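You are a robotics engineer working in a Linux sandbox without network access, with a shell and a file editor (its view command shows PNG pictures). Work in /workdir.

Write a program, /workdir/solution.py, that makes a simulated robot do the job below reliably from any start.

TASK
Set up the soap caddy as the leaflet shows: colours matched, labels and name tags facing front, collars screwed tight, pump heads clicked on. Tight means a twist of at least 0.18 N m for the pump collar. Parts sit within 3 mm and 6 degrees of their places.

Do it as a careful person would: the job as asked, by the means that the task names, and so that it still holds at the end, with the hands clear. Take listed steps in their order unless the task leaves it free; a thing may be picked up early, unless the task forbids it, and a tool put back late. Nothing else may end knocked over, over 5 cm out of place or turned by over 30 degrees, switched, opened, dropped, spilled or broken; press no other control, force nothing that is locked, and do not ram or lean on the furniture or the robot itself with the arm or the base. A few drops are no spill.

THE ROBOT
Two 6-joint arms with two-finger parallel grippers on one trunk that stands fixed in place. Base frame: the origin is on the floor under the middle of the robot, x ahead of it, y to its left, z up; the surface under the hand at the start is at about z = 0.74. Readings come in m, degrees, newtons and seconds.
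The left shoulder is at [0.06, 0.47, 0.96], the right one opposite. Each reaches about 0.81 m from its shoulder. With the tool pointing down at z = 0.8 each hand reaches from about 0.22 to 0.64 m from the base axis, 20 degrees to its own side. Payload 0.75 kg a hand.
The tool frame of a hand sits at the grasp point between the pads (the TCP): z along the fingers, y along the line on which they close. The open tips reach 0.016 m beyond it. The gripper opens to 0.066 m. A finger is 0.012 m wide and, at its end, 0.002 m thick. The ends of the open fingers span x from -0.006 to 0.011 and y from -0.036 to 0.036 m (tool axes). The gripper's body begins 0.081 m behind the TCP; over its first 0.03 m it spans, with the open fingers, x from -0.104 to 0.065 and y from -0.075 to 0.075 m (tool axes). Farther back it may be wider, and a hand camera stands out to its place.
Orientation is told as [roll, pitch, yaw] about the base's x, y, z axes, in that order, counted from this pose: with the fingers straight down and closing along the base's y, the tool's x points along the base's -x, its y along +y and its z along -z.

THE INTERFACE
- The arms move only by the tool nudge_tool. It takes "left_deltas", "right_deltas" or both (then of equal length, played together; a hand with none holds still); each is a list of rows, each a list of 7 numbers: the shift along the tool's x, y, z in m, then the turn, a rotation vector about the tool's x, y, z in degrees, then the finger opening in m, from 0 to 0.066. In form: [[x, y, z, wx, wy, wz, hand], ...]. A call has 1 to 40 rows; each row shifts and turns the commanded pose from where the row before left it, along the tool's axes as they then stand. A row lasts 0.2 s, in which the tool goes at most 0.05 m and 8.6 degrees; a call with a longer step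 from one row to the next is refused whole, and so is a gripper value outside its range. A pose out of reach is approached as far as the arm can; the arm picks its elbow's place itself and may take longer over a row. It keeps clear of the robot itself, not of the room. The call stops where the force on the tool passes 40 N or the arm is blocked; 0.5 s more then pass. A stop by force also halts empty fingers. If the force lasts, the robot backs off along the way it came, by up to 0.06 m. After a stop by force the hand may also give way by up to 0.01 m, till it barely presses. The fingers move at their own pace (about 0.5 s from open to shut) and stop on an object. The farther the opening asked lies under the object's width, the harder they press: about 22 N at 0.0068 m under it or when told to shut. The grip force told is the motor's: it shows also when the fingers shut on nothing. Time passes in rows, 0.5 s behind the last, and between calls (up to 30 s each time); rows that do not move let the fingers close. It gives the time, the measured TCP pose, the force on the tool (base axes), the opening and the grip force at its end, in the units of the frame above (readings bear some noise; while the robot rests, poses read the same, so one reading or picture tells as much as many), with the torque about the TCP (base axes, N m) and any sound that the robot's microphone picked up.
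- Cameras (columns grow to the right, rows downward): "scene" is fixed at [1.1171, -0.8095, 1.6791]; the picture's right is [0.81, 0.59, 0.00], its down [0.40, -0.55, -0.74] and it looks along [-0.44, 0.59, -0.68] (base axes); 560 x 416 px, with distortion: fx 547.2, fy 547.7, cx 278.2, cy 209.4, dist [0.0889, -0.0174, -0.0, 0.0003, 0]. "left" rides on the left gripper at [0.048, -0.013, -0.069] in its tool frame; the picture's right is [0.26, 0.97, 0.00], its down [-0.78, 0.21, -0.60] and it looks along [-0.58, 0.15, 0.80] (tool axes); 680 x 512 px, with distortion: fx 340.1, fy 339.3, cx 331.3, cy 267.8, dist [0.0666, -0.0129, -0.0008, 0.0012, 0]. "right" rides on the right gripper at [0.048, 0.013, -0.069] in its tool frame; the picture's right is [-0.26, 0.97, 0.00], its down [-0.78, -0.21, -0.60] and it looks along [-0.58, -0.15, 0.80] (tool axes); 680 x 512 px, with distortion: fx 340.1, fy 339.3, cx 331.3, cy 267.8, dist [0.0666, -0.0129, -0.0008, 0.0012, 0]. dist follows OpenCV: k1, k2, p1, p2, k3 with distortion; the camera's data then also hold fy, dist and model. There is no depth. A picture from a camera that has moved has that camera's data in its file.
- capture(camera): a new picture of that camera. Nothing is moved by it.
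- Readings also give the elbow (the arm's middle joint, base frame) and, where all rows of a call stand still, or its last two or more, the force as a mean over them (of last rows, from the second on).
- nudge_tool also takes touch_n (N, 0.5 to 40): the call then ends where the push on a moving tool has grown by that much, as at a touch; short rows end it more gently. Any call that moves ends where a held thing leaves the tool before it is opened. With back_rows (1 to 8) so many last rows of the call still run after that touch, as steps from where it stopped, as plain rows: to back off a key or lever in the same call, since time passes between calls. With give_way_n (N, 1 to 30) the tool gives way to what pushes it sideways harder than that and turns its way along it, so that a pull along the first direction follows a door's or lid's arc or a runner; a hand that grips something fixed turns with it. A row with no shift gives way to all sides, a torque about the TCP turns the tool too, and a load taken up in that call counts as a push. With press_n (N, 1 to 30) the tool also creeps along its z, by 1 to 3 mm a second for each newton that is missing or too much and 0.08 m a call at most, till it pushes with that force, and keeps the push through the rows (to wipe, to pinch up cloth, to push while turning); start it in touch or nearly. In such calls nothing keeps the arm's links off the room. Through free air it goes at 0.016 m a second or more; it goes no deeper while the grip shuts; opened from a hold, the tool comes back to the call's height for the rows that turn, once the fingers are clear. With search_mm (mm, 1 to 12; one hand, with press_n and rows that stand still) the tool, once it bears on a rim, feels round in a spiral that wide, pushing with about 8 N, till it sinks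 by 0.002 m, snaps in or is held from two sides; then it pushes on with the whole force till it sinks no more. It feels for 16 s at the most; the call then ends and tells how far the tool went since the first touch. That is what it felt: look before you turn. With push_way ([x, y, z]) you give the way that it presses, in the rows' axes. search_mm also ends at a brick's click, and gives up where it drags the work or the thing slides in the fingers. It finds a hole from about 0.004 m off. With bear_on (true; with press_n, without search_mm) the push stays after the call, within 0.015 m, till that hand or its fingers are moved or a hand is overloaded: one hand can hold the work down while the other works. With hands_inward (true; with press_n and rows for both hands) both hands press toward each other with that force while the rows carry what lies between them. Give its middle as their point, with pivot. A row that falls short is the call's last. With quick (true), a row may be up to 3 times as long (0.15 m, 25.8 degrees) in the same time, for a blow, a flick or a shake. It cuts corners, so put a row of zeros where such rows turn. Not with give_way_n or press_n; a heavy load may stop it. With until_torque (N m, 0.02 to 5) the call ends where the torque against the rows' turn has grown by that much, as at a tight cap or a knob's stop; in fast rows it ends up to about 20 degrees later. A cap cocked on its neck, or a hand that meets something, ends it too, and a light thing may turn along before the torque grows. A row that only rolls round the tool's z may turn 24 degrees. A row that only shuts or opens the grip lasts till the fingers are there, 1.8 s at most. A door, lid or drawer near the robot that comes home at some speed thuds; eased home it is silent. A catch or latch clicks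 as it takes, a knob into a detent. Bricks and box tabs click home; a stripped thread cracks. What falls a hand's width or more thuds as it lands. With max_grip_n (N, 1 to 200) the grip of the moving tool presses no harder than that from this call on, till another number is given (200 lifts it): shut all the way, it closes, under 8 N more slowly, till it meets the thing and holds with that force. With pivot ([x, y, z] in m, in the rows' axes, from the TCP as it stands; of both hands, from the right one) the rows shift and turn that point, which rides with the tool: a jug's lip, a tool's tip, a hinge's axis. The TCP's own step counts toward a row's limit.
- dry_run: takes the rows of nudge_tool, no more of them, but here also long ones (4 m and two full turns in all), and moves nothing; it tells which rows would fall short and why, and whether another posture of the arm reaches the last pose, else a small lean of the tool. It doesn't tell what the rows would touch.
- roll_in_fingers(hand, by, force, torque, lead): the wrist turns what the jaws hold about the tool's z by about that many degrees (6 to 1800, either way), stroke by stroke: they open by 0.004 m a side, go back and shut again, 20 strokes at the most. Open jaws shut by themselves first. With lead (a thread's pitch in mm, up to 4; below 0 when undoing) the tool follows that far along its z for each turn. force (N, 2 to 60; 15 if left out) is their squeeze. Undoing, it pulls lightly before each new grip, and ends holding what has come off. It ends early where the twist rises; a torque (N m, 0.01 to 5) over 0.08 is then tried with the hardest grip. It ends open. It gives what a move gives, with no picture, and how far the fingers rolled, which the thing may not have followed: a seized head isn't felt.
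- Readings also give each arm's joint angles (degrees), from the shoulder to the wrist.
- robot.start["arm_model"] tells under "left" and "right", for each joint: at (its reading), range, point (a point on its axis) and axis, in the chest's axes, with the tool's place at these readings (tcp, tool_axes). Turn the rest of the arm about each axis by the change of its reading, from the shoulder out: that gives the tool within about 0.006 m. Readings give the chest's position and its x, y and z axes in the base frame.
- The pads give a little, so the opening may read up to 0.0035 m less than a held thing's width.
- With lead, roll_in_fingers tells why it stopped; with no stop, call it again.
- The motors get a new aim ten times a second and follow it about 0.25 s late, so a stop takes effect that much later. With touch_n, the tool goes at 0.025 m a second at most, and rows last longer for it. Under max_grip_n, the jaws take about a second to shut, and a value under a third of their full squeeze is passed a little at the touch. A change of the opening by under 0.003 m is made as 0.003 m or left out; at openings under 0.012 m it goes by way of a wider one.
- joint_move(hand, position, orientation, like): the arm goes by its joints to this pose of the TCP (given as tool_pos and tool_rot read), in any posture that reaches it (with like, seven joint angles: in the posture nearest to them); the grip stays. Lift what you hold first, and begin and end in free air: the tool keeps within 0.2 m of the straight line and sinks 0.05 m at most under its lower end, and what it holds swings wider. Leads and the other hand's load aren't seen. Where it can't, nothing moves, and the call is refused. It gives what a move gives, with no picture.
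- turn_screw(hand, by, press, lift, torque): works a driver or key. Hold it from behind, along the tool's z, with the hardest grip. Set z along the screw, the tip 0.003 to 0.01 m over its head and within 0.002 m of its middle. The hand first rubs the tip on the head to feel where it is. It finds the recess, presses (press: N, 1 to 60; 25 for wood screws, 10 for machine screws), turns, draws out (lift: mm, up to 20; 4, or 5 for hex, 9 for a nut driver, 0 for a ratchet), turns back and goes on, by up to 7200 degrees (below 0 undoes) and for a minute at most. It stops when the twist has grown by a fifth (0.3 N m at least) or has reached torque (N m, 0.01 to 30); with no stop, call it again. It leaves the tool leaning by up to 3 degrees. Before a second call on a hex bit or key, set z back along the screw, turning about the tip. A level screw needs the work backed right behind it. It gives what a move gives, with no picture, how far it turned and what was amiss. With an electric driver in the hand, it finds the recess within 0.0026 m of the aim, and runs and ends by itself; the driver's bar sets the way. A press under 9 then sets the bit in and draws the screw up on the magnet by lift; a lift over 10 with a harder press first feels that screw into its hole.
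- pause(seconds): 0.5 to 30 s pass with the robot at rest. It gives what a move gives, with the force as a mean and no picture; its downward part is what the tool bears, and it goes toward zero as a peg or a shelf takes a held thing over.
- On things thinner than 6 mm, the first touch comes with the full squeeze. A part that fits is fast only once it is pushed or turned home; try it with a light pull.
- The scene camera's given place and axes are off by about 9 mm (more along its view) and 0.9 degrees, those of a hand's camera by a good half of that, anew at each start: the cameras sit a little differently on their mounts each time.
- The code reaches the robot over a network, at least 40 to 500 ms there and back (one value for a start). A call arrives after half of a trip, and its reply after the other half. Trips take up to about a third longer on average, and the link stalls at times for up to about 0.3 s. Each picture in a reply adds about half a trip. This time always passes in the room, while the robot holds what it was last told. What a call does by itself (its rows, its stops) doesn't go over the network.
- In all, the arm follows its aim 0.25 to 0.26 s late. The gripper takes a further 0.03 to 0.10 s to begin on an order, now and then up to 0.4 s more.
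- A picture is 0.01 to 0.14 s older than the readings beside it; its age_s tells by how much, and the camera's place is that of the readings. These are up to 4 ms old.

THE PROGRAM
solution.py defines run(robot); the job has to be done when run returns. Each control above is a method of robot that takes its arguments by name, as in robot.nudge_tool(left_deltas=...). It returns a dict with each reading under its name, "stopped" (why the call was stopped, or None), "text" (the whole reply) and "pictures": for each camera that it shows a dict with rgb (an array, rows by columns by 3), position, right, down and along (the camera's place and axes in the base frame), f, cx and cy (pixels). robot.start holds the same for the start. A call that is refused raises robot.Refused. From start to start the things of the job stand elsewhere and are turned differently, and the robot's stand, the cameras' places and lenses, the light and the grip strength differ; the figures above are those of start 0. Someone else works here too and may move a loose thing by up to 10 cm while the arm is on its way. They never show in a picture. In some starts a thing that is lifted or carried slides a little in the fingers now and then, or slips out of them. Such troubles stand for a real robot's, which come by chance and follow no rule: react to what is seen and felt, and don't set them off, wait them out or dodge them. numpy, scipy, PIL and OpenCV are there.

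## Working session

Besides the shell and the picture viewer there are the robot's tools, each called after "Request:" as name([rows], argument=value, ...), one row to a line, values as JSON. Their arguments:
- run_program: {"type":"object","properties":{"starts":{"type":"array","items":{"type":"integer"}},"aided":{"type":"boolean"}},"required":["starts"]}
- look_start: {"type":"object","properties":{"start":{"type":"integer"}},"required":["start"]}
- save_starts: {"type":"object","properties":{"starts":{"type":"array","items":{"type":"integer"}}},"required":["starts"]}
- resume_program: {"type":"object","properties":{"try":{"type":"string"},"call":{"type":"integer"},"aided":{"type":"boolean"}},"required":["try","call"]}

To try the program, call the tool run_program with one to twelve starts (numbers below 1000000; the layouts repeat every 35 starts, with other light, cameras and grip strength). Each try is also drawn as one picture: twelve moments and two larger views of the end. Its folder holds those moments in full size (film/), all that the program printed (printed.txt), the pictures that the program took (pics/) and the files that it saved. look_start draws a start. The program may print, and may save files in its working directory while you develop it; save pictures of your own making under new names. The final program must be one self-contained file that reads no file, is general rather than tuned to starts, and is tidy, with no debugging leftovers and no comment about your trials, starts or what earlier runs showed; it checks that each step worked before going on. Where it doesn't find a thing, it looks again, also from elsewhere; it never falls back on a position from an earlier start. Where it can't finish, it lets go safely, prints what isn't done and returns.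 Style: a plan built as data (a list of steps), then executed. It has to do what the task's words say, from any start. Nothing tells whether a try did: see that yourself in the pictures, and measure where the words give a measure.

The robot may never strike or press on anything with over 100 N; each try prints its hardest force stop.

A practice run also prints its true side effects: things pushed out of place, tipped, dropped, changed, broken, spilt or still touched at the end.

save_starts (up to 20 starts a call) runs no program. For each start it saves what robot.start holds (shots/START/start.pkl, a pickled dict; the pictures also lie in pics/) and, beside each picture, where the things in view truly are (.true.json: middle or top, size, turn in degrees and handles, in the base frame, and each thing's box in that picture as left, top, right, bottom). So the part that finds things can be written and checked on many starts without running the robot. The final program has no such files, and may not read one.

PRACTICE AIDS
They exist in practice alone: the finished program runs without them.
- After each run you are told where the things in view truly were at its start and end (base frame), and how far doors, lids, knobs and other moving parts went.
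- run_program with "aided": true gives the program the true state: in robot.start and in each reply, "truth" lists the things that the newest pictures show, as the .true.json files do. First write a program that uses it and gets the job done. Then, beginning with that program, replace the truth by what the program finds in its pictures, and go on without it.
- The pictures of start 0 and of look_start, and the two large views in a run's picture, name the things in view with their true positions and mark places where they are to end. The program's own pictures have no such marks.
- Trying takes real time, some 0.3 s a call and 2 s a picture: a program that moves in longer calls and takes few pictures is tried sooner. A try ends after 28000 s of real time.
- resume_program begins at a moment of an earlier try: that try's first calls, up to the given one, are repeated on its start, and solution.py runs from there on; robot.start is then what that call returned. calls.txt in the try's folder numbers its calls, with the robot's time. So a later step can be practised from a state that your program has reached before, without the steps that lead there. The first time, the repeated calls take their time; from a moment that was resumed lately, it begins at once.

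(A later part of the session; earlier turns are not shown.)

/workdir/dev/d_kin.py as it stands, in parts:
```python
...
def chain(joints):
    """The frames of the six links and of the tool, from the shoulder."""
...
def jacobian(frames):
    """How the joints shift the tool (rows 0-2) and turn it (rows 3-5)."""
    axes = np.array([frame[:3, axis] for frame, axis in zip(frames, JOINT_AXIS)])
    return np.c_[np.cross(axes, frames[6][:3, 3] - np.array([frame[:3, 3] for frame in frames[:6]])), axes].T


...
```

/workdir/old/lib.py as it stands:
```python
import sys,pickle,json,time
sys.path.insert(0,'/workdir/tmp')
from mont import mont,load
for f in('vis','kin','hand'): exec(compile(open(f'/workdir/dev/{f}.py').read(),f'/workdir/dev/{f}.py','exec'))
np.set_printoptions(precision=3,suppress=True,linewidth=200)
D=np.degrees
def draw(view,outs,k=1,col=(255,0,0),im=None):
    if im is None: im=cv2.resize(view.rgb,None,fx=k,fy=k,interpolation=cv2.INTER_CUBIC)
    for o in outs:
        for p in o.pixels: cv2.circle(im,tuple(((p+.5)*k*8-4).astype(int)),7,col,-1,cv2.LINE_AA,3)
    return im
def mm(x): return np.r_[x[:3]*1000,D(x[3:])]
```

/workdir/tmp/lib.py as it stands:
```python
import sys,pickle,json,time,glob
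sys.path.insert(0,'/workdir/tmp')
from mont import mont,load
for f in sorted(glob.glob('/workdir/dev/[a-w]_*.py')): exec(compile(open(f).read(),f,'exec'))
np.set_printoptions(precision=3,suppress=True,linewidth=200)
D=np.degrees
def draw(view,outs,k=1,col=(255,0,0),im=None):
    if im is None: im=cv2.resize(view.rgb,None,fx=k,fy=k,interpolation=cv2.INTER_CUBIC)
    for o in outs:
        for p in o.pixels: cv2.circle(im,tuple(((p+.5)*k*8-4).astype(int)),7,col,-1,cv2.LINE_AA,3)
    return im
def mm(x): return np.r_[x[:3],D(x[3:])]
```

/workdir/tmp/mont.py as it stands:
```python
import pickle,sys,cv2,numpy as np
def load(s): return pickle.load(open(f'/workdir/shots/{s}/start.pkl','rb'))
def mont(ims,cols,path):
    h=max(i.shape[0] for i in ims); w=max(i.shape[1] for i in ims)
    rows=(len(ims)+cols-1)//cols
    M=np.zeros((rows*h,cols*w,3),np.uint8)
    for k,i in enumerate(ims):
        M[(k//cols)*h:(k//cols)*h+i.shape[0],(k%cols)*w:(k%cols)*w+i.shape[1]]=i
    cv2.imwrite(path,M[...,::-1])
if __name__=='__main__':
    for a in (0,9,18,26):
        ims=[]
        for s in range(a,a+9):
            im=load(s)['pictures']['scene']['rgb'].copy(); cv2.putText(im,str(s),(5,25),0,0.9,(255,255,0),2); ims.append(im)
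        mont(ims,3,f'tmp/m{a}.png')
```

```bash
cd /workdir && grep -v 'look' runs/021_start7/printed.txt | cut -c1-150 | head -70
```

```text
SAVED s0 call 22
   stroke [-0.18  0.51  0.02 -0.01  0.39 -0.09] [ 0.16  0.06  0.   -0.24  0.31  0.  ] [ 0.68 -0.53 -0.7  -3.01  1.58  2.95]
   stroke [ 0.24 -0.25  0.19  0.03 -0.16 -0.18] [ 0.15  0.12 -0.1  -0.06  0.54 -0.32] 
[ 1.1  -0.02 -0.01 -0.13  0.26  0.01]
t=68.5 F=[-1.2  0.1  4.2] M=[-0.1   0.05  0.01] w=22.1/27.2
[ 0.99  0.31  0.05 -0.28 -0.13 -0.48]
[ 0.7   0.54  0.15 -0.39 -0.26 -0.58]
      ! 73.9 ['right hand out of reach, approached as far as the arm can: row 8 (row 8: joint 6 at its end (1 is at the shoulder); short by 0.014 m an
[ 0.71  0.54  0.15 -0.39 -0.26 -0.58] [ -52.67 -198.6    85.93   -1.16    0.3     8.52]
[ 0.28  0.97  0.59 -0.38 -0.39 -1.25] [ -52.78 -199.05   85.1    -1.42    0.3     9.13]
   stroke [ 51.99 197.21 -76.88   1.02  -0.46  -8.92] [-19.51 -33.83  36.16  12.9   -3.53 325.74] [ 0.52 -1.11  1.3  -1.42 -0.85  1.24]
      ! 85.5 ['right hand out of reach, approached as far as the arm can: row 1 (row 1: joint 6 at its end (1 is at the shoulder); short by 0.039 m an
   stroke [ 48.37 194.77 -91.45   0.78   1.94  -9.69] [-38.1  -69.34  71.25  24.76  -6.91 651.37] 
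      ! 90.1 ['right hand out of reach, approached as far as the arm can: row 5 (row 5: joint 6 at its end (1 is at the shoulder); short by 0.02 m and
entry 0 0 [  26.75 -283.32  194.74    6.88    5.83   -9.18]
deeper [  28.7  -283.06  196.95    6.74    5.4    -9.08] t=91.6 F=[-3.3 -0.7 -1.9] M=[0.   0.08 0.03] w=22.0/26.9
      ! 103.6 ['stopped in row 8 (right hand): the force on the tool passed its limit at 40 N (the readings are from after the stop); the commanded po
entry 0 0 [  4.29  98.4   14.95  25.64   0.23 -38.93]
      ! 106.7 ['stopped in row 11 (right hand): the force on the tool passed its limit at 40 N (the readings are from after the stop); the commanded p
deeper [  23.21  187.33  -96.32   62.29   13.2  -113.36] t=106.7 F=[3.8 5.8 0.6] M=[-0.19  0.27 -0.16] w=0.0/18.9
      ! 109.5 ['stopped in row 10 (right hand): the arm was blocked (hand on something outside); the commanded pose is now the measured one']
home [  3.05 175.03 -69.74 -67.3  -36.22 144.96] t=109.5 F=[-2.1 -4.6  0.9] M=[0.09 0.02 0.13] w=0.0/18.7
home [  3.32 174.98 -69.76 -67.31 -36.15 144.86]
after [-391.51  464.42  403.44   74.43    3.94    0.57]
      ! 125.8 ["right hand out of reach, approached as far as the arm can: row 12 (row 12: the arm would meet the robot's body; short by 0.012 m and 1
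      ! 129.0 ['the right wrist leant on something, up to 8 N']
      ! 132.4 ["right hand out of reach, approached as far as the arm can: row 10 (row 10: the arm would meet the robot's body; short by 0.028 m and 5
      ! 135.0 ['right hand out of reach, approached as far as the arm can: row 9 (row 9: joint 6 at its end (1 is at the shoulder); short by 0.002 m a
      ! 136.5 ["right hand out of reach, approached as far as the arm can: row 1 (row 1: the arm would meet the robot's body; short by 0.026 m and 6.0
      ! 137.9 ['right hand out of reach, approached as far as the arm can: row 3 (row 3: joint 5, 6 at its end (1 is at the shoulder); short by 0.001 
      ! 139.2 ['right hand out of reach, approached as far as the arm can: row 3 (row 3: joint 5 at its end (1 is at the shoulder); short by 0.044 m a
      ! 140.4 ['right hand out of reach, approached as far as the arm can: row 2 (row 2: joint 5 at its end (1 is at the shoulder); short by 0.003 m a
      ! 142.4 ['right hand out of reach, approached as far as the arm can: row 6 (row 6: joint 4, 6 at its end (1 is at the shoulder); short by 0.02 m
      ! 153.7 ['stopped (right hand): the force on the tool passed its limit at 42 N (the readings are from after the stop); the commanded pose is now
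   stroke [ -80.15 -256.9    88.7   -26.83   -2.99    8.41] [0. 0. 0. 0. 0. 0.] [-0.42 -1.26  1.3   1.02 -1.97 -2.11]
   stroke [-48.78 128.78  61.87  27.04  -5.    -7.5 ] [0.26 0.37 0.43 0.38 0.06 0.02] 
[  62.75 -144.17 -107.59   19.46   13.4    15.95]
t=163.7 F=[-0.6 -0.3  0.6] M=[-0.04  0.05 -0.11] w=0.0/21.0
[  62.03 -145.52 -107.97   19.7    13.19   15.98]
      ! 165.4 ['right hand out of reach, approached as far as the arm can: row 2 (row 2: joint 6 at its end (1 is at the shoulder); short by 0.004 m a
[  62.03 -145.52 -107.97   19.7    13.19   15.98]
      ! 166.9 ['right hand out of reach, approached as far as the arm can: row 1 (row 1: joint 6 at its end (1 is at the shoulder); short by 0.044 m a
      ! 167.9 ['right hand out of reach, approached as far as the arm can: row 1 (row 1: joint 6 at its end (1 is at the shoulder); short by 0.002 m a
      ! 168.9 ['right hand out of reach, approached as far as the arm can: row 1 (row 1: joint 6 at its end (1 is at the shoulder); short by 0.002 m a
      ! 169.8 ['right hand out of reach, approached as far as the arm can: row 1 (row 1: joint 6 at its end (1 is at the shoulder); short by 0.002 m a
      ! 172.5 ['right hand out of reach, approached as far as the arm can: row 2 (row 2: joint 6 at its end (1 is at the shoulder); short by 0.04 m an
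[  62.03 -145.52 -107.97   19.7    13.19   15.98] [-109.9  -288.88  -54.57  -10.11    5.21    9.37]
[  62.03 -145.52 -107.97   19.7    13.19   15.98] [-109.9  -288.88  -54.57  -10.11    5.21    9.37]
      ! 176.6 ['stopped (right hand): the force on the tool passed its limit at 40 N (the readings are from after the stop); the commanded pose is now
   stroke [ 220.87 -133.07   -8.91    9.34   14.9   -34.08] [ 0.08  0.57  0.52  0.62  0.05 -0.13] [ 0.37  0.82 -2.86 -0.64  2.81 -0.73]
   stroke [-3.2   1.83 -0.15 -0.09  0.14  0.5 ] [-0.21  0.57  0.52  0.57 -0.02  0.14] 
entry 0 0 [ -5.39  -2.8  -22.55  -1.18   1.2   -0.02]
deeper [ -4.8   -2.78 -21.67  -1.15   1.08  -0.01] t=199.2 F=[ 1.7  0.9 -1.3] M=[-0.06  0.13 -0.05] w=0.0/0.1
home [  2.06 -38.79 -93.17  -9.37  -1.06   2.49] t=201.1 F=[0.9 1.1 0.7] M=[-0.05  0.06 -0.08] w=0.0/0.1
home [  2.06 -38.79 -93.17  -9.37  -1.06   2.49]
      ! 205.9 ['right hand out of reach, approached as far as the arm can: row 1 (row 1: joint 6 at its end (1 is at the shoulder); short by 0.001 m a
after [ 21.89 -62.15 -95.05 -14.83  -5.95   4.97]
      ! 213.0 ['right hand out of reach, approached as far as the arm can: row 20 (row 20: joint 2 at its end (1 is at the shoulder); short by 0.003 m
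      ! 218.4 ['right hand out of reach, approached as far as the arm can: row 23 (row 23: joint 6 at its end (1 is at the shoulder); short by 0.006 m
      ! 220.1 ['right hand out of reach, approached as far as the arm can: row 1 (row 1: joint 6 at its end (1 is at the shoulder); short by 0.009 m a
   stroke [  16.39   26.84   36.65   59.62   48.72 -132.91] [ -0.05   0.3   -0.13  -0.32   0.37 360.22] [-0.38 -0.57 -0.6  -1.61  1.58  0.5 ]
   stroke [ 14.57 -13.57   2.61  -2.32  -3.11  -3.5 ] [   0.18    0.5    -0.07 -180.16  -54.43  180.14] 
[ 4.98 26.75 -1.81 -5.04  0.98  0.98]
t=240.9 F=[ 0.2  0.  -0.5] M=[-0.07 -0.08 -0.07] w=0.0/21.0
[ 6.35 28.29 -2.03 -5.32  1.05  1.03]
[ 6.35 28.29 -2.03 -5.32  1.05  1.03]
      ! 260.3 ['right hand out of reach, approached as far as the arm can: row 8 (row 8: joint 4 at its end (1 is at the shoulder); short by 0.013 m a
      ! 261.5 ['right hand out of reach, approached as far as the arm can: row 2 (row 2: joint 4 at its end (1 is at the shoulder); short by 0.022 m a
      ! 266.2 ['right hand out of reach, approached as far as the arm can: row 16 (row 16: joint 5 at its end (1 is at the shoulder); short by 0.018 m
[ 6.35 28.29 -2.03 -5.32  1.05  1.03] [ -42.48 -323.63  772.57  126.86    6.8    10.07]
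```

```bash
cd /workdir/tmp && cat > t7.py <<'E'
from lib import *
st=load(7); print([(j['at'],j['range']) for j in st['arm_model']['right']['joints']] if 'joints' in st['arm_model']['right'] else st['arm_model']['right'])
print([(j['at'],j['range']) for j in st['arm_model']['left']['joints']])
L=[l for r in('020','021') for l in pickle.load(open(f'/workdir/runs/{r}_start7/log.pkl','rb')) if l[4] is not None and np.abs(D(l[1]-l[4])).max()<4 and np.abs(l[1]-l[4]).max()>0]
print(len(L))
X=np.array([D(l[1]-l[4]) for l in L]); Q=np.array([l[1] for l in L]); T=np.array([jacobian(chain(l[1])).T@np.r_[l[2]/1000,l[3]] for l in L])
for j in range(6):
    F=[chain(q) for q in Q]; reach=np.array([[f[0][:3,0]@f[k][:3,3] for k in(2,4,6)] for f in F])/1000
    A=np.c_[X[:,j],np.ones(len(X)),reach] if j in(1,2,4) else np.c_[X[:,j],np.ones(len(X))]
    c=np.linalg.lstsq(A,T[:,j],rcond=None)[0]; print(j,c,(A@c-T[:,j]).std(),T[:,j].std())
for l,t,x in list(zip(L,T,X))[10:34]: print(l[5],x,t,l[2])
E
python3 t7.py; python3 - <<'E'
import json
for t in json.load(open('/workdir/shots/7/pics/000_scene.true.json'))['things'][:5]+json.load(open('/workdir/shots/7/pics/000_scene.true.json'))['things'][-2:]: print(t)
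E
```

```text
{'at': [41.16, 9.48, 0.0, 86.7, -0.04, 84.67, 40.96], 'range': [[-175.0, 175.0], [-104.0, 70.0], [0.0, 0.0], [2.0, 178.0], [-175.0, 175.0], [-105.0, 126.0], [-175.0, 175.0]], 'point': [[0.06, -0.47, -0.048], [0.06, -0.47, 0.0], [0.06, -0.47, 0.0], [0.1414, -0.3988, 0.2861], [0.2911, -0.268, 0.2646], [0.366, -0.2025, 0.2538], [0.3648, -0.2036, 0.1491]], 'axis': [[0.0, 0.0, 1.0], [-0.6582, 0.7529, 0.0], [0.0, 0.0, 0.0], [-0.6582, 0.7529, 0.0], [0.7485, 0.6544, -0.1077], [-0.6582, 0.7528, -0.0007], [-0.0108, -0.0104, -0.9999]], 'slides': [False, False, False, False, False, False, False], 'tcp': [0.3639, -0.2046, 0.0541], 'tool_axes': [[-0.9999, -0.0027, 0.01], [-0.0028, 0.9999, -0.0103], [-0.01, -0.0104, -0.9999]]}
{'name': 'square pump bottle', 'centre': [0.429, -0.317, 0.803], 'size': [0.05, 0.05, 0.119], 'yaw': 98.0, 'tilt': 0, 'foot_top_z': [0.744, 0.863], 'box': [152, 246, 194, 297]}
{'name': 'name tag', 'centre': [0.524, -0.232, 0.762], 'size': [0.044, 0.004, 0.036], 'yaw': 90.0, 'tilt': 0, 'foot_top_z': [0.744, 0.78], 'box': [232, 259, 247, 283]}
{'name': 'dip tube pump', 'centre': [0.41, 0.191, 0.819], 'size': [0.024, 0.024, 0.143], 'yaw': 90.0, 'tilt': 0, 'foot_top_z': [0.748, 0.891], 'box': [296, 93, 305, 137]}
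{'name': 'lock clip', 'centre': [0.605, -0.403, 0.75], 'size': [0.022, 0.036, 0.012], 'yaw': 90.0, 'tilt': 0, 'foot_top_z': [0.744, 0.756], 'box': [209, 355, 230, 375]}
{'name': 'square pump bottle', 'centre': [0.429, -0.232, 0.803], 'size': [0.05, 0.05, 0.119], 'yaw': 84.0, 'tilt': 0, 'foot_top_z': [0.744, 0.863], 'box': [183, 216, 220, 267]}
{'name': 'pump collar', 'centre': [0.507, 0.263, 0.752], 'size': [0.032, 0.03, 0.016], 'yaw': 90.0, 'tilt': 0, 'foot_top_z': [0.744, 0.76], 'box': [337, 128, 350, 140]}
{'name': 'press-on pump head', 'centre': [0.601, 0.26, 0.754], 'size': [0.026, 0.053, 0.021], 'yaw': 80.0, 'tilt': 0, 'foot_top_z': [0.744, 0.765], 'box': [365, 139, 384, 153]}Traceback (most recent call last):
  File "/workdir/tmp/t7.py", line 3, in <module>
    print([(j['at'],j['range']) for j in st['arm_model']['left']['joints']])
                                         ~~~~~~~~~~~~~~~~~~~~~~~^^^^^^^^^^
KeyError: 'joints'
```

View /workdir/runs/021_start7/film.png

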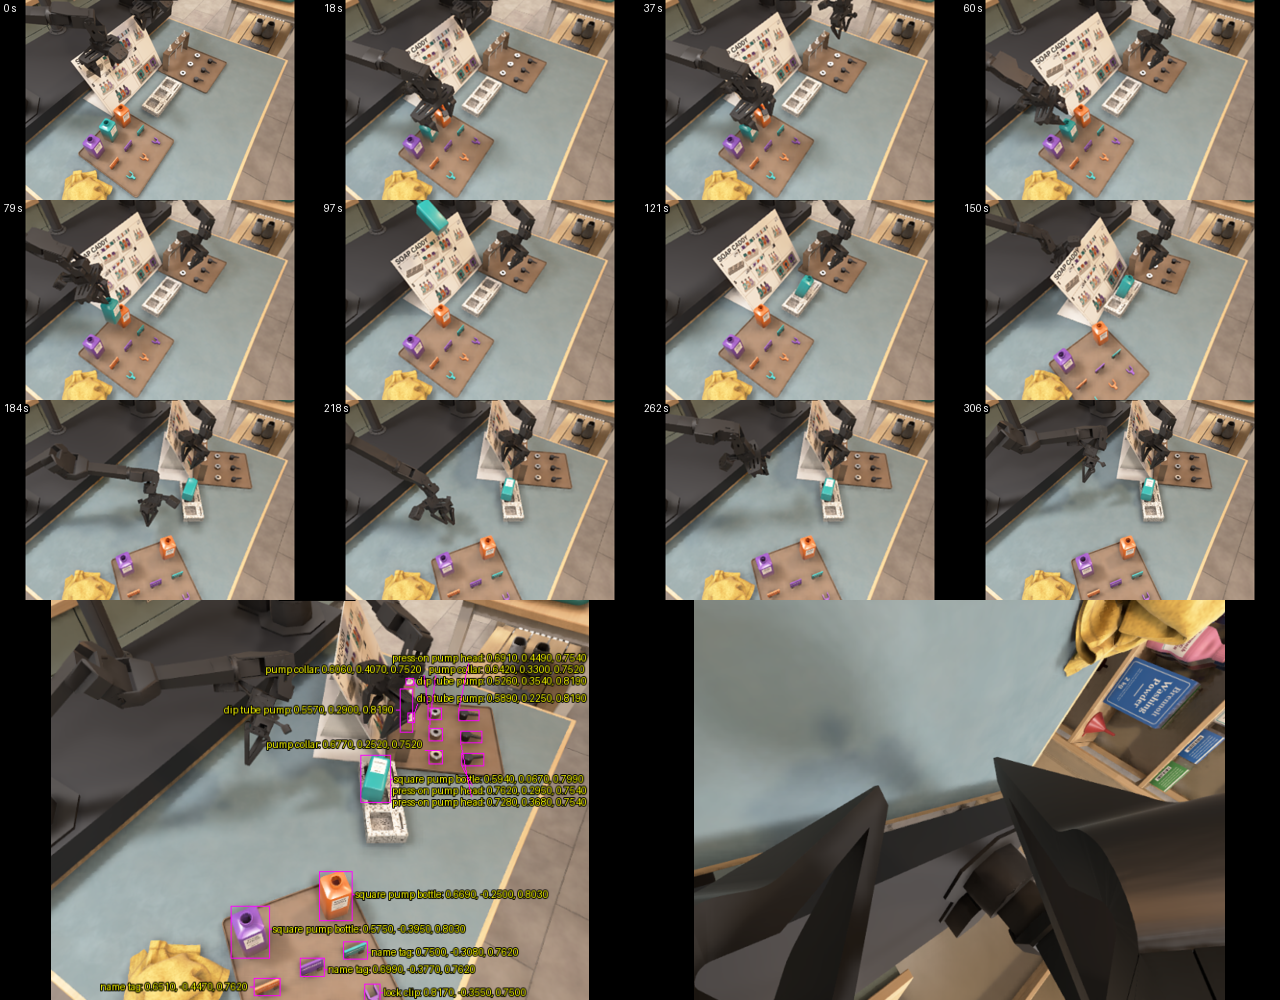

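```bash
cd /workdir; ls; ls dev exp tmp runs; cat build.sh; wc -l dev/*; cat dev/a_geo.py
```

```text
__pycache__
build.sh
dev
exp
old
pics
runs
shots
solution.py
start0
tmp
dev:
a_geo.py
b_pic.py
c_belief.py
d_kin.py
e_parts.py
f_arm.py
g_cell.py
x_dbg.py

exp:
e10.py
e11.py
e12.py
e13.py
e14.py
e5.py
e6.py
e7.py
e8.py
e9.py

runs:
002_start1
004_start0
005_start7
006_start7
007_start7
008_start7
009_start7
010_start7
011_start7
012_start7
013_start7
014_start7
015_start7
016_start7
017_start7
018_start7
019_start7
020_start7
021_start7
999_off

tmp:
F.json
G.json
G2.json
a.png
ae.py
b.png
c.py
cams7.pkl
fing.py
fing2.py
fing3.py
fing4.py
fit7.pkl
fl.pkl
geo.py
geo2.py
lib.py
m0.png
m18.png
m26.png
m9.png
mont.py
ov.py
pb.py
pg.py
q1.py
q2.py
s1.py
s2.py
sf.py
t1.py
t2.py
t3.py
t4.py
t5.py
t6.py
t7.py
tr.py
v.py
#!/bin/bash
# build.sh [experiment file]
cd /workdir
if [ -n "$1" ]; then cat dev/[a-w]_*.py dev/x_dbg.py $1 > solution.py; else cat dev/[a-w]_*.py > solution.py; fi
python3 -m py_compile solution.py
  175 dev/a_geo.py
  132 dev/b_pic.py
  188 dev/c_belief.py
  139 dev/d_kin.py
   42 dev/e_parts.py
  149 dev/f_arm.py
   71 dev/g_cell.py
  109 dev/x_dbg.py
 1005 total
"""Sets up the soap caddy with two arms.

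Lengths are in millimetres. The world's frame lies on the table between the two trays, with x toward
the caddy's front. Every picture is matched against models of the parts and of the fingers, and one
Kalman filter keeps the poses of the parts and the calibration of the arms.
"""
import itertools

import cv2
import numpy as np
from scipy.linalg import block_diag
from scipy.optimize import nnls
from scipy.spatial.transform import Rotation

# ---------------------------------------------------------------------- poses

UP = np.array([0.0, 0.0, 1.0])


def spin(vector):
    return cv2.Rodrigues(np.asarray(vector, float))[0]


def spin_of(matrix):
    return Rotation.from_matrix(matrix).as_rotvec()


def about(axis, degrees):
    return spin(np.eye(3)["xyz".index(axis)] * np.radians(degrees))


def pose(place=(0, 0, 0), axes=np.eye(3)):
    result = np.eye(4)
    result[:3, :3], result[:3, 3] = axes, place
    return result


def upright(x, y, z, yaw=0.0):
    return pose((x, y, z), about("z", yaw))


def inverse(frame):
    return pose(-frame[:3, :3].T @ frame[:3, 3], frame[:3, :3].T)


def carry(frame, points):
    return np.asarray(points) @ frame[:3, :3].T + frame[:3, 3]


def raised(frame, height):
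    return pose(height * UP) @ frame


def yaw_of(frame):
    return np.degrees(np.arctan2(frame[1, 0], frame[0, 0]))


def tilt_of(frame):
    return np.degrees(np.arccos(np.clip(frame[2, 2], -1, 1)))


def size(vector):
    return float(np.linalg.norm(vector))


def unit(vectors):
    vectors = np.asarray(vectors, float)
    return vectors / np.maximum(np.linalg.norm(vectors, axis=-1, keepdims=True), 1e-12)


def shifted(frame, step):
    """The frame after a step: a shift, and a turn about its own origin."""
    return pose(frame[:3, 3] + step[:3], spin(step[3:]) @ frame[:3, :3])


def step_between(start, end):
    return np.r_[end[:3, 3] - start[:3, 3], spin_of(end[:3, :3] @ start[:3, :3].T)]


def lever(origin, point):
    """Turns a step about an origin into the same step about another point."""
    matrix = np.eye(6)
    matrix[:3, 3:] = np.cross(np.eye(3), point - origin).T
    return matrix


def spread(shift, turn):
    """The covariance of a step from its doubts in millimetres and in degrees."""
    return np.diag(np.r_[np.broadcast_to(shift, 3), np.radians(np.broadcast_to(turn, 3))] ** 2)


# ---------------------------------------------------------------------- shapes

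def rounded(half_x, half_y, radius, z, x=0.0, y=0.0):
    """A rounded rectangle of 32 points, anticlockwise; a circle if all three sizes agree."""
    quarter = np.repeat(np.arange(4), 8)
    is_circle = radius >= max(half_x, half_y)
    angle = np.pi / 2 * (quarter + np.tile((np.arange(8) + 0.5) / 8 if is_circle else np.arange(8) / 7, 4))
    return np.c_[x + np.array([1, -1, -1, 1])[quarter] * (half_x - radius) + radius * np.cos(angle),
                 y + np.array([1, 1, -1, -1])[quarter] * (half_y - radius) + radius * np.sin(angle),
                 np.full(32, z)]


def circle(radius, z):
    return rounded(radius, radius, radius, z)


def turned(*profile):
    return [circle(radius, z) for radius, z in profile]


def prism(corners, low, high):
    return [np.c_[corners, np.full(len(corners), z)] for z in (low, high)]


def box(x0, x1, y0, y1, z0, z1):
    return prism([(x1, y1), (x0, y1), (x0, y0), (x1, y0)], z0, z1)


def facing(ring):
    return unit(np.cross(ring - ring.mean(0), np.roll(ring, -1, axis=0) - ring.mean(0)).sum(0))


class Shape:
    """Convex solids, each a stack of rings, and flat marks such as the rims of holes.

    A mark is a ring and a sign: 1 if its inside is the brighter side, -1 if it is the darker.
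    """

    def __init__(self, solids, marks=(), creases=False):
        edges, planes, self.first_plane = [], [], []
        self.solids = [np.array(rings, float) for rings in solids]
        for rings in self.solids:
            after = np.roll(rings, -1, axis=1)
            sides = unit(np.cross(after[:-1] - rings[1:], after[1:] - rings[:-1]))
            low, high = facing(rings[0]), facing(rings[-1])
            faces = np.concatenate([np.broadcast_to(-low, (1,) + rings[0].shape), sides,
                                    np.broadcast_to(high, (1,) + rings[0].shape)])
            edges.append(np.stack([rings, after, faces[:-1], faces[1:]], -2).reshape(-1, 4, 3))
            edges.append(np.stack([rings[:-1], rings[1:], sides, np.roll(sides, 1, 1)], -2).reshape(-1, 4, 3))
            normals = np.unique(np.vstack([-low, sides.reshape(-1, 3), high]).round(6), axis=0)
            self.first_plane.append(sum(map(len, planes)))
            planes.append(np.c_[normals, (normals @ rings.reshape(-1, 3).T).max(1)])
        signs = [np.zeros(sum(map(len, edges)))]
        for ring, sign in marks:
            face = np.broadcast_to(facing(ring), ring.shape)
            edges.append(np.stack([ring, np.roll(ring, -1, axis=0), face, face], -2))
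            signs.append(np.full(len(ring), sign))
        self.start, self.end, self.face_a, self.face_b = np.concatenate(edges).transpose(1, 0, 2)
        self.sign = np.concatenate(signs)
        self.is_line = (self.sign != 0) | (creases & ((self.face_a * self.face_b).sum(1) < 0.5))
        self.planes = np.vstack(planes)
        self.middle = (self.start.min(0) + self.start.max(0)) / 2
        self.radius = np.linalg.norm(self.start - self.middle, axis=1).max()

    def hides(self, points, eye, grow):
        """Which points lie in or behind the grown shape, seen from the eye (all in its own frame)."""
        way = points - eye
        nearest = np.clip(way @ (self.middle - eye) / (way * way).sum(1), 0, 1)
        close = np.linalg.norm(eye + nearest[:, None] * way - self.middle, axis=1) < self.radius + 3
        hidden = np.zeros(len(points), bool)
        if close.any():
            gap = self.planes[:, 3] + grow - self.planes[:, :3] @ eye
            rate = way[close] @ self.planes[:, :3].T
            rate[np.abs(rate) < 1e-9] = 1e-9
            when = gap / rate
            enter = np.maximum.reduceat(np.where(rate < 0, when, 0), self.first_plane, axis=1)
            leave = np.minimum.reduceat(np.where(rate > 0, when, 1), self.first_plane, axis=1)
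            hidden[close] = (enter < leave).any(1)
        return hidden

    def distance(self, points):
        """About how far points lie outside the shape; negative inside."""
        beyond = points @ self.planes[:, :3].T - self.planes[:, 3]
        return np.maximum.reduceat(beyond, self.first_plane, axis=1).min(1)
```

```bash
cd /workdir; cat dev/b_pic.py dev/c_belief.py
```

```text
# ---------------------------------------------------------------------- pictures

BRIGHT = np.array([1.0, 0.0, 0.0])


class View:
    """A picture and its lens, prepared for measuring edges."""

    def __init__(self, picture):
        self.rgb = np.ascontiguousarray(picture["rgb"])
        self.size = np.array(self.rgb.shape[1::-1])
        self.focal = np.array([picture["f"], picture.get("fy", picture["f"])])
        self.centre = np.array([picture["cx"], picture["cy"]])
        self.dist = np.array(picture.get("dist", np.zeros(5)), float)
        u, _, v = np.linalg.svd(np.array([picture["right"], picture["down"], picture["along"]]).T)
        self.stated = pose(1000 * np.array(picture["position"]), u @ v)
        log = np.log(cv2.GaussianBlur(self.rgb.astype(np.float32), (0, 0), 0.7) + 30)
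        red, green, blue = log.transpose(2, 0, 1)
        self.tones = np.dstack([(red + green + blue) / 3, red - green, blue - green])
        self.slopes = {}

    def project(self, points):
        """Pixels of points given in the camera's frame."""
        flat = np.clip(points[..., :2] / np.maximum(points[..., 2:], 0.1), -1.4, 1.4)
        x, y = flat[..., 0], flat[..., 1]
        k1, k2, p1, p2, k3 = self.dist
        r2 = x * x + y * y
        gain = 1 + r2 * (k1 + r2 * (k2 + r2 * k3))
        return self.centre + self.focal * np.stack([x * gain + 2 * p1 * x * y + p2 * (r2 + 2 * x * x),
                                                    y * gain + p1 * (r2 + 2 * y * y) + 2 * p2 * x * y], -1)

    def rays(self, pixels):
        """Directions of pixels in the camera's frame."""
        matrix = np.array([[self.focal[0], 0, self.centre[0]], [0, self.focal[1], self.centre[1]], [0, 0, 1]])
        flat = cv2.undistortPoints(np.array(pixels, float).reshape(-1, 1, 2), matrix, self.dist).reshape(-1, 2)
        return np.c_[flat, np.ones(len(flat))]

    def shows(self, pixels, border=3):
        return ((pixels > border) & (pixels < self.size - 1 - border)).all(-1)

    def slope(self, blur):
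        """Gradients of the three tones along columns and rows, at a scale."""
        if blur not in self.slopes:
            soft = cv2.GaussianBlur(self.tones, (0, 0), blur)
            self.slopes[blur] = [cv2.Sobel(soft, cv2.CV_32F, *order) * blur / 8 for order in ((1, 0), (0, 1))]
        return self.slopes[blur]


def sample(image, pixels):
    flat = pixels.reshape(-1, pixels.shape[-2], 2).astype(np.float32)
    return cv2.remap(image, flat[..., 0], flat[..., 1], cv2.INTER_LINEAR,
                     borderMode=cv2.BORDER_REPLICATE).reshape(pixels.shape[:-1] + (3,))


class Outline:
    """Points on the edges of a shape that a view shows, with each edge's normal in the picture."""

    def __init__(self, view, shape, tone, frame, screens=(), spacing=4.0, border=3):
        """tone: in what the shape stands out, or None; frame: the shape in the camera's frame;
        screens: (shape, frame, margin) of what may hide it."""
        eye = inverse(frame)[:3, 3]
        sight = eye - shape.start
        front_a, front_b = (shape.face_a * sight).sum(1) > 0, (shape.face_b * sight).sum(1) > 0
        edge = np.flatnonzero((front_a != front_b) | (front_a & shape.is_line))
        ends = [view.project(carry(frame, corners[edge])) for corners in (shape.start, shape.end)]
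        marks = np.floor(np.cumsum(np.r_[0.5, np.linalg.norm(ends[1] - ends[0], axis=1) / spacing])).astype(int)
        count = np.diff(marks)
        pick = np.repeat(np.arange(len(edge)), count)
        along = (np.arange(len(pick)) - marks[pick] + 0.5) / np.maximum(count[pick], 1)
        edge = edge[pick]
        run = (shape.end - shape.start)[edge]
        points = shape.start[edge] + along[:, None] * run
        seen = carry(frame, points)
        keep = (seen[:, 2] > 15) & view.shows(view.project(seen), border)
        keep[keep] = ~shape.hides(points[keep], eye, -0.2)
        is_rim = (front_a != front_b)[edge]
        outward = unit(np.cross(run, points - eye))
        bulge = np.where(shape.sign[edge, None] != 0, np.cross(run, shape.face_a[edge]),
                         (shape.face_a + shape.face_b)[edge])
        outward *= np.where((outward * bulge).sum(1) < 0, -1, 1)[:, None]
        rim = keep & is_rim
        keep[rim] = ~shape.hides(eye + 3 * (points + 0.5 * outward - eye)[rim], eye, 0.0)
        for screen, screen_frame, margin in screens:
            if keep.any():
                back = inverse(screen_frame)
                keep[keep] = ~screen.hides(carry(back, seen[keep]), back[:3, 3], margin)
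        self.view, self.seen, self.origin = view, seen[keep], frame[:3, 3]
        self.pixels = view.project(self.seen)
        flow = np.stack([view.project(self.seen + 0.01 * axis) - self.pixels for axis in np.eye(3)], -1) / 0.01
        normals = unit(np.einsum("nij,nj->ni", flow, run[keep] @ frame[:3, :3].T))[:, ::-1] * [1, -1]
        gain = np.einsum("ni,nij,nj->n", normals, flow, outward[keep] @ frame[:3, :3].T)
        self.normals = normals * np.where(gain < 0, -1, 1)[:, None]
        self.flow = np.concatenate([flow, np.cross((self.seen - self.origin)[:, None], flow)], -1)
        self.pull = np.einsum("ni,nij->nj", self.normals, self.flow)
        self.tone = shape.sign[edge[keep], None] * BRIGHT
        if tone is not None:
            self.tone[is_rim[keep]] = tone

    def __len__(self):
        return len(self.seen)

    def strength(self, slope):
        """How well slopes of the tones (..., point, tone), taken outward, suit each edge."""
        signed = np.maximum(-(slope * self.tone).sum(-1), 0)
        return np.where(self.tone.any(1), signed, np.sqrt((slope * slope).sum(-1)))

    def peaks(self, reach):
        """The edges found across each point: their offsets in pixels and their weights (else zero)."""
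        lines = self.pixels + np.arange(-reach - 1, reach + 2)[:, None, None] * self.normals
        tangent = self.normals[:, ::-1] * [1, -1]
        tones = np.mean([sample(self.view.tones, lines + k * tangent) for k in (-2, -1, 0, 1, 2)], axis=0)
        strength = self.strength((tones[2:] - tones[:-2]) / 2).T
        left, mid, right = strength[:, :-2], strength[:, 1:-1], strength[:, 2:]
        found = (mid > left) & (mid >= right) & (mid > 0.012)
        shift = 0.5 * (left - right) / np.where(found, left - 2 * mid + right, -1)
        return (np.arange(1 - reach, reach) + np.where(found, shift, 0),
                np.where(found, mid * mid / (mid * mid + 0.04 ** 2), 0))

    def match(self, tolerance=1.5):
        """The share of the outline that the picture bears out."""
        if not len(self):
            return 0.0
        offsets, weights = self.peaks(4)
        return float((np.minimum(2 * weights, 1) * (np.abs(offsets) < tolerance)).max(1).mean())

    def scores(self, pixels, blur):
        """How many of the outline's points lie on edges, for each of several sets of pixels."""
        across, down = (sample(image, pixels) for image in self.view.slope(blur))
        strength = self.strength(across * self.normals[:, :1] + down * self.normals[:, 1:])
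        return (strength / (strength + 0.06) * self.view.shows(pixels)).sum(-1)


# ---------------------------------------------------------------------- what is known, and how well

class Belief:
    """The bodies whose poses are estimated, and the joint covariance of their errors."""

    def __init__(self):
        self.bodies, self.doubt = [], np.zeros((0, 0))

    def add(self, body, doubt):
        body.span = slice(len(self.doubt), len(self.doubt) + len(doubt))
        self.bodies.append(body)
        self.doubt = block_diag(self.doubt, doubt)

    def keep(self):
        return self.doubt.copy(), [dict(vars(body)) for body in self.bodies]

    def restore(self, kept):
        self.doubt = kept[0].copy()
        for body, state in zip(self.bodies, kept[1]):
            vars(body).update(state)

    def correct(self, step):
        for body in self.bodies:
            if step[body.span].any():
                body.correct(step[body.span])

    def rewrite(self, span, rows, noise):
        """Make a part of the errors a linear mix of all of them, plus fresh noise."""
        cross = rows @ self.doubt
        self.doubt[span], self.doubt[:, span] = cross, cross.T
        self.doubt[span, span] = cross @ rows.T + noise

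    def measure(self, rows, misses, noise):
        """Take in measurements that are linear in the errors."""
        cross = self.doubt @ rows.T
        gain = np.linalg.solve(rows @ cross + noise, cross.T).T
        self.correct(gain @ misses)
        self.doubt -= gain @ cross.T
        self.doubt = (self.doubt + self.doubt.T) / 2


class Body:
    """Something with an estimated pose in the frame of its parent, or of the world if it has none."""

    def __init__(self, belief, parent, local, doubt, shape=None, tone=None):
        self.belief, self.parent, self.local, self.shape, self.tone = belief, parent, local, shape, tone
        belief.add(self, doubt)

    @property
    def frame(self):
        return self.parent.frame @ self.local if self.parent else self.local

    def correct(self, step):
        self.local = shifted(self.local, step)

    def own_rows(self):
        return np.eye(6)

    def rows(self, point):
        """How the belief's errors shift a point of this body, and turn the body, in the world's axes."""
        rows = self.parent.rows(point) if self.parent else np.zeros((6, len(self.belief.doubt)))
        axes = np.kron(np.eye(2), self.parent.frame[:3, :3]) if self.parent else np.eye(6)
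        rows[:, self.span] += lever(self.frame[:3, 3], point) @ axes @ self.own_rows()
        return rows

    def rows_against(self, other, point=None):
        """The same for the motion against another body or the world, in that body's axes."""
        point = self.frame[:3, 3] if point is None else point
        if other is None:
            return self.rows(point)
        return np.kron(np.eye(2), other.frame[:3, :3].T) @ (self.rows(point) - other.rows(point))

    def doubt_against(self, other):
        """How far, as a standard deviation, the body's outskirts may be off."""
        rows = self.rows_against(other, carry(self.frame, self.shape.middle))
        rows[3:] *= 0.6 * self.shape.radius
        return np.sqrt(np.abs(np.linalg.eigvalsh(rows @ self.belief.doubt @ rows.T)[-1]))

    def attach(self, parent):
        """Let the body ride on another from now on, where it is."""
        self.belief.rewrite(self.span, self.rows_against(parent), 0.0)
        self.parent, self.local = parent, inverse(parent.frame) @ self.frame if parent else self.frame

    def put(self, parent, local, doubt):
        """Forget what was known of the body and start again."""
        self.parent, self.local = parent, local
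        self.belief.rewrite(self.span, np.zeros((6, len(self.belief.doubt))), doubt)

    def loosen(self, doubt, centre=None):
        """The body may have moved about a point of its own: the doubt is in its parent's axes."""
        arm = np.eye(6) if centre is None else lever(carry(self.local, centre), self.local[:3, 3])
        self.belief.doubt[self.span, self.span] += arm @ doubt @ arm.T

    def rides_on(self, other):
        return self.parent is not None and (self.parent is other or self.parent.rides_on(other))


class Shot:
    """A view, the body of its camera, and the bodies that may hide others in it."""

    def __init__(self, view, camera, screens=()):
        self.view, self.camera, self.screens = view, camera, list(screens)

    def may_show(self, body):
        middle = carry(inverse(self.camera.frame) @ body.frame, body.shape.middle)
        half_view = self.view.size / 2 / self.view.focal
        return (np.abs(middle[:2]) - 1.1 * half_view * middle[2] < 1.5 * body.shape.radius).all()

    def outline(self, body, frame=None, spacing=4.0, whole=False):
        """The body's outline; if whole, also where it is hidden or beyond the picture's border."""
        back = inverse(self.camera.frame)
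        screens = [(other.shape, back @ other.frame, margin) for other, margin in self.screens if other is not body]
        return Outline(self.view, body.shape, body.tone, back @ (body.frame if frame is None else frame),
                       [] if whole else screens, spacing, -1e4 if whole else 3)

    def outlines(self, bodies, spacing):
        """The outlines that show, and how the belief's errors move their bodies before the camera."""
        found = [(self.outline(body, spacing=spacing), body) for body in bodies]
        return [(outline, body.rows_against(self.camera)) for outline, body in found if len(outline) >= 4]


def pixel_modes(belief, outlines):
    """The ways in which the belief lets outlines move, largest first: their sizes in pixels, and for one
    standard deviation of each the shifts of the pixels and the step of the belief."""
    rows = np.vstack([moves for _, moves in outlines])
    cross = belief.doubt @ rows.T
    values, vectors = np.linalg.eigh(rows @ cross)
    values, vectors = values[values > 1e-10], vectors[:, values > 1e-10]
    root = vectors * np.sqrt(values)
    shifts = [outline.flow @ root[6 * k:6 * k + 6] for k, (outline, _) in enumerate(outlines)]
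    flat = np.vstack(shifts).reshape(-1, len(values))
    powers, modes = np.linalg.eigh(2 * flat.T @ flat / len(flat))
    modes = modes[:, ::-1]
    return (np.sqrt(np.abs(powers[::-1])), [shift @ modes for shift in shifts],
            cross @ (vectors / np.sqrt(values)) @ modes)


def search(belief, shot, bodies):
    """The step of the belief that best lays the bodies' outlines on the picture, from a coarse grid."""
    outlines = shot.outlines(bodies, 9.0 if len(bodies) > 1 else 5.0)
    if not outlines:
        return np.zeros(len(belief.doubt))
    sizes, shifts, steps = pixel_modes(belief, outlines)
    sizes = sizes[:3][sizes[:3] > 1.5]
    if not len(sizes):
        return np.zeros(len(belief.doubt))
    pitch = max(3.0, (np.prod(6 * sizes) / 5000) ** (1 / len(sizes)))
    axes = [np.arange(-int(3 * s / pitch), int(3 * s / pitch) + 1) * pitch / s for s in sizes]
    grid = np.stack(np.meshgrid(*axes), -1).reshape(-1, len(sizes))
    grid = grid[(grid ** 2).sum(1) < 11]
    score = sum(outline.scores(outline.pixels + np.einsum("nim,gm->gni", shift[..., :len(sizes)], grid),
                               2.0 if pitch < 5 else 3.0) for (outline, _), shift in zip(outlines, shifts))
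    return steps[:, :len(sizes)] @ grid[(score * (1 - 0.015 * (grid ** 2).sum(1))).argmax()]


def adjust(belief, shot, bodies, widths, start=None):
    """Correct the belief till the bodies' outlines lie on the picture's edges.

    widths: how far off an edge may be, in pixels, round by round; start: a first step to begin from.
    """
    moved = np.zeros(len(belief.doubt)) if start is None else start
    belief.correct(moved)
    for width in widths:
        outlines = shot.outlines(bodies, 4.0 if width < 3 else 7.0)
        if not outlines:
            return
        peaks = [outline.peaks(int(2.5 * width + 2)) for outline, _ in outlines]
        rows = np.vstack([moves for _, moves in outlines])
        cross = belief.doubt @ rows.T
        prior, so_far = rows @ cross, rows @ moved
        step = np.zeros(len(rows))
        for _ in range(5):
            normals, pulls = [], []
            for (outline, _), (offsets, weights), own in zip(outlines, peaks, step.reshape(-1, 6)):
                miss = offsets - (outline.pull @ own)[:, None]
                share = weights * np.exp(-0.5 * (miss / width) ** 2)
                share /= (share.sum(1, keepdims=True) + 0.15) * 3 * width ** 2
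                normals.append(outline.pull.T @ (outline.pull * share.sum(1)[:, None]))
                pulls.append(outline.pull.T @ (share * offsets).sum(1))
            normal = block_diag(*normals)
            force = np.linalg.solve(np.eye(len(rows)) + normal @ prior, np.concatenate(pulls) + normal @ so_far)
            step = prior @ force - so_far
        belief.correct(cross @ force - moved)
        moved = cross @ force
    belief.doubt -= cross @ np.linalg.solve(2 * np.eye(len(rows)) + normal @ prior, normal @ cross.T)
    belief.doubt = (belief.doubt + belief.doubt.T) / 2
```

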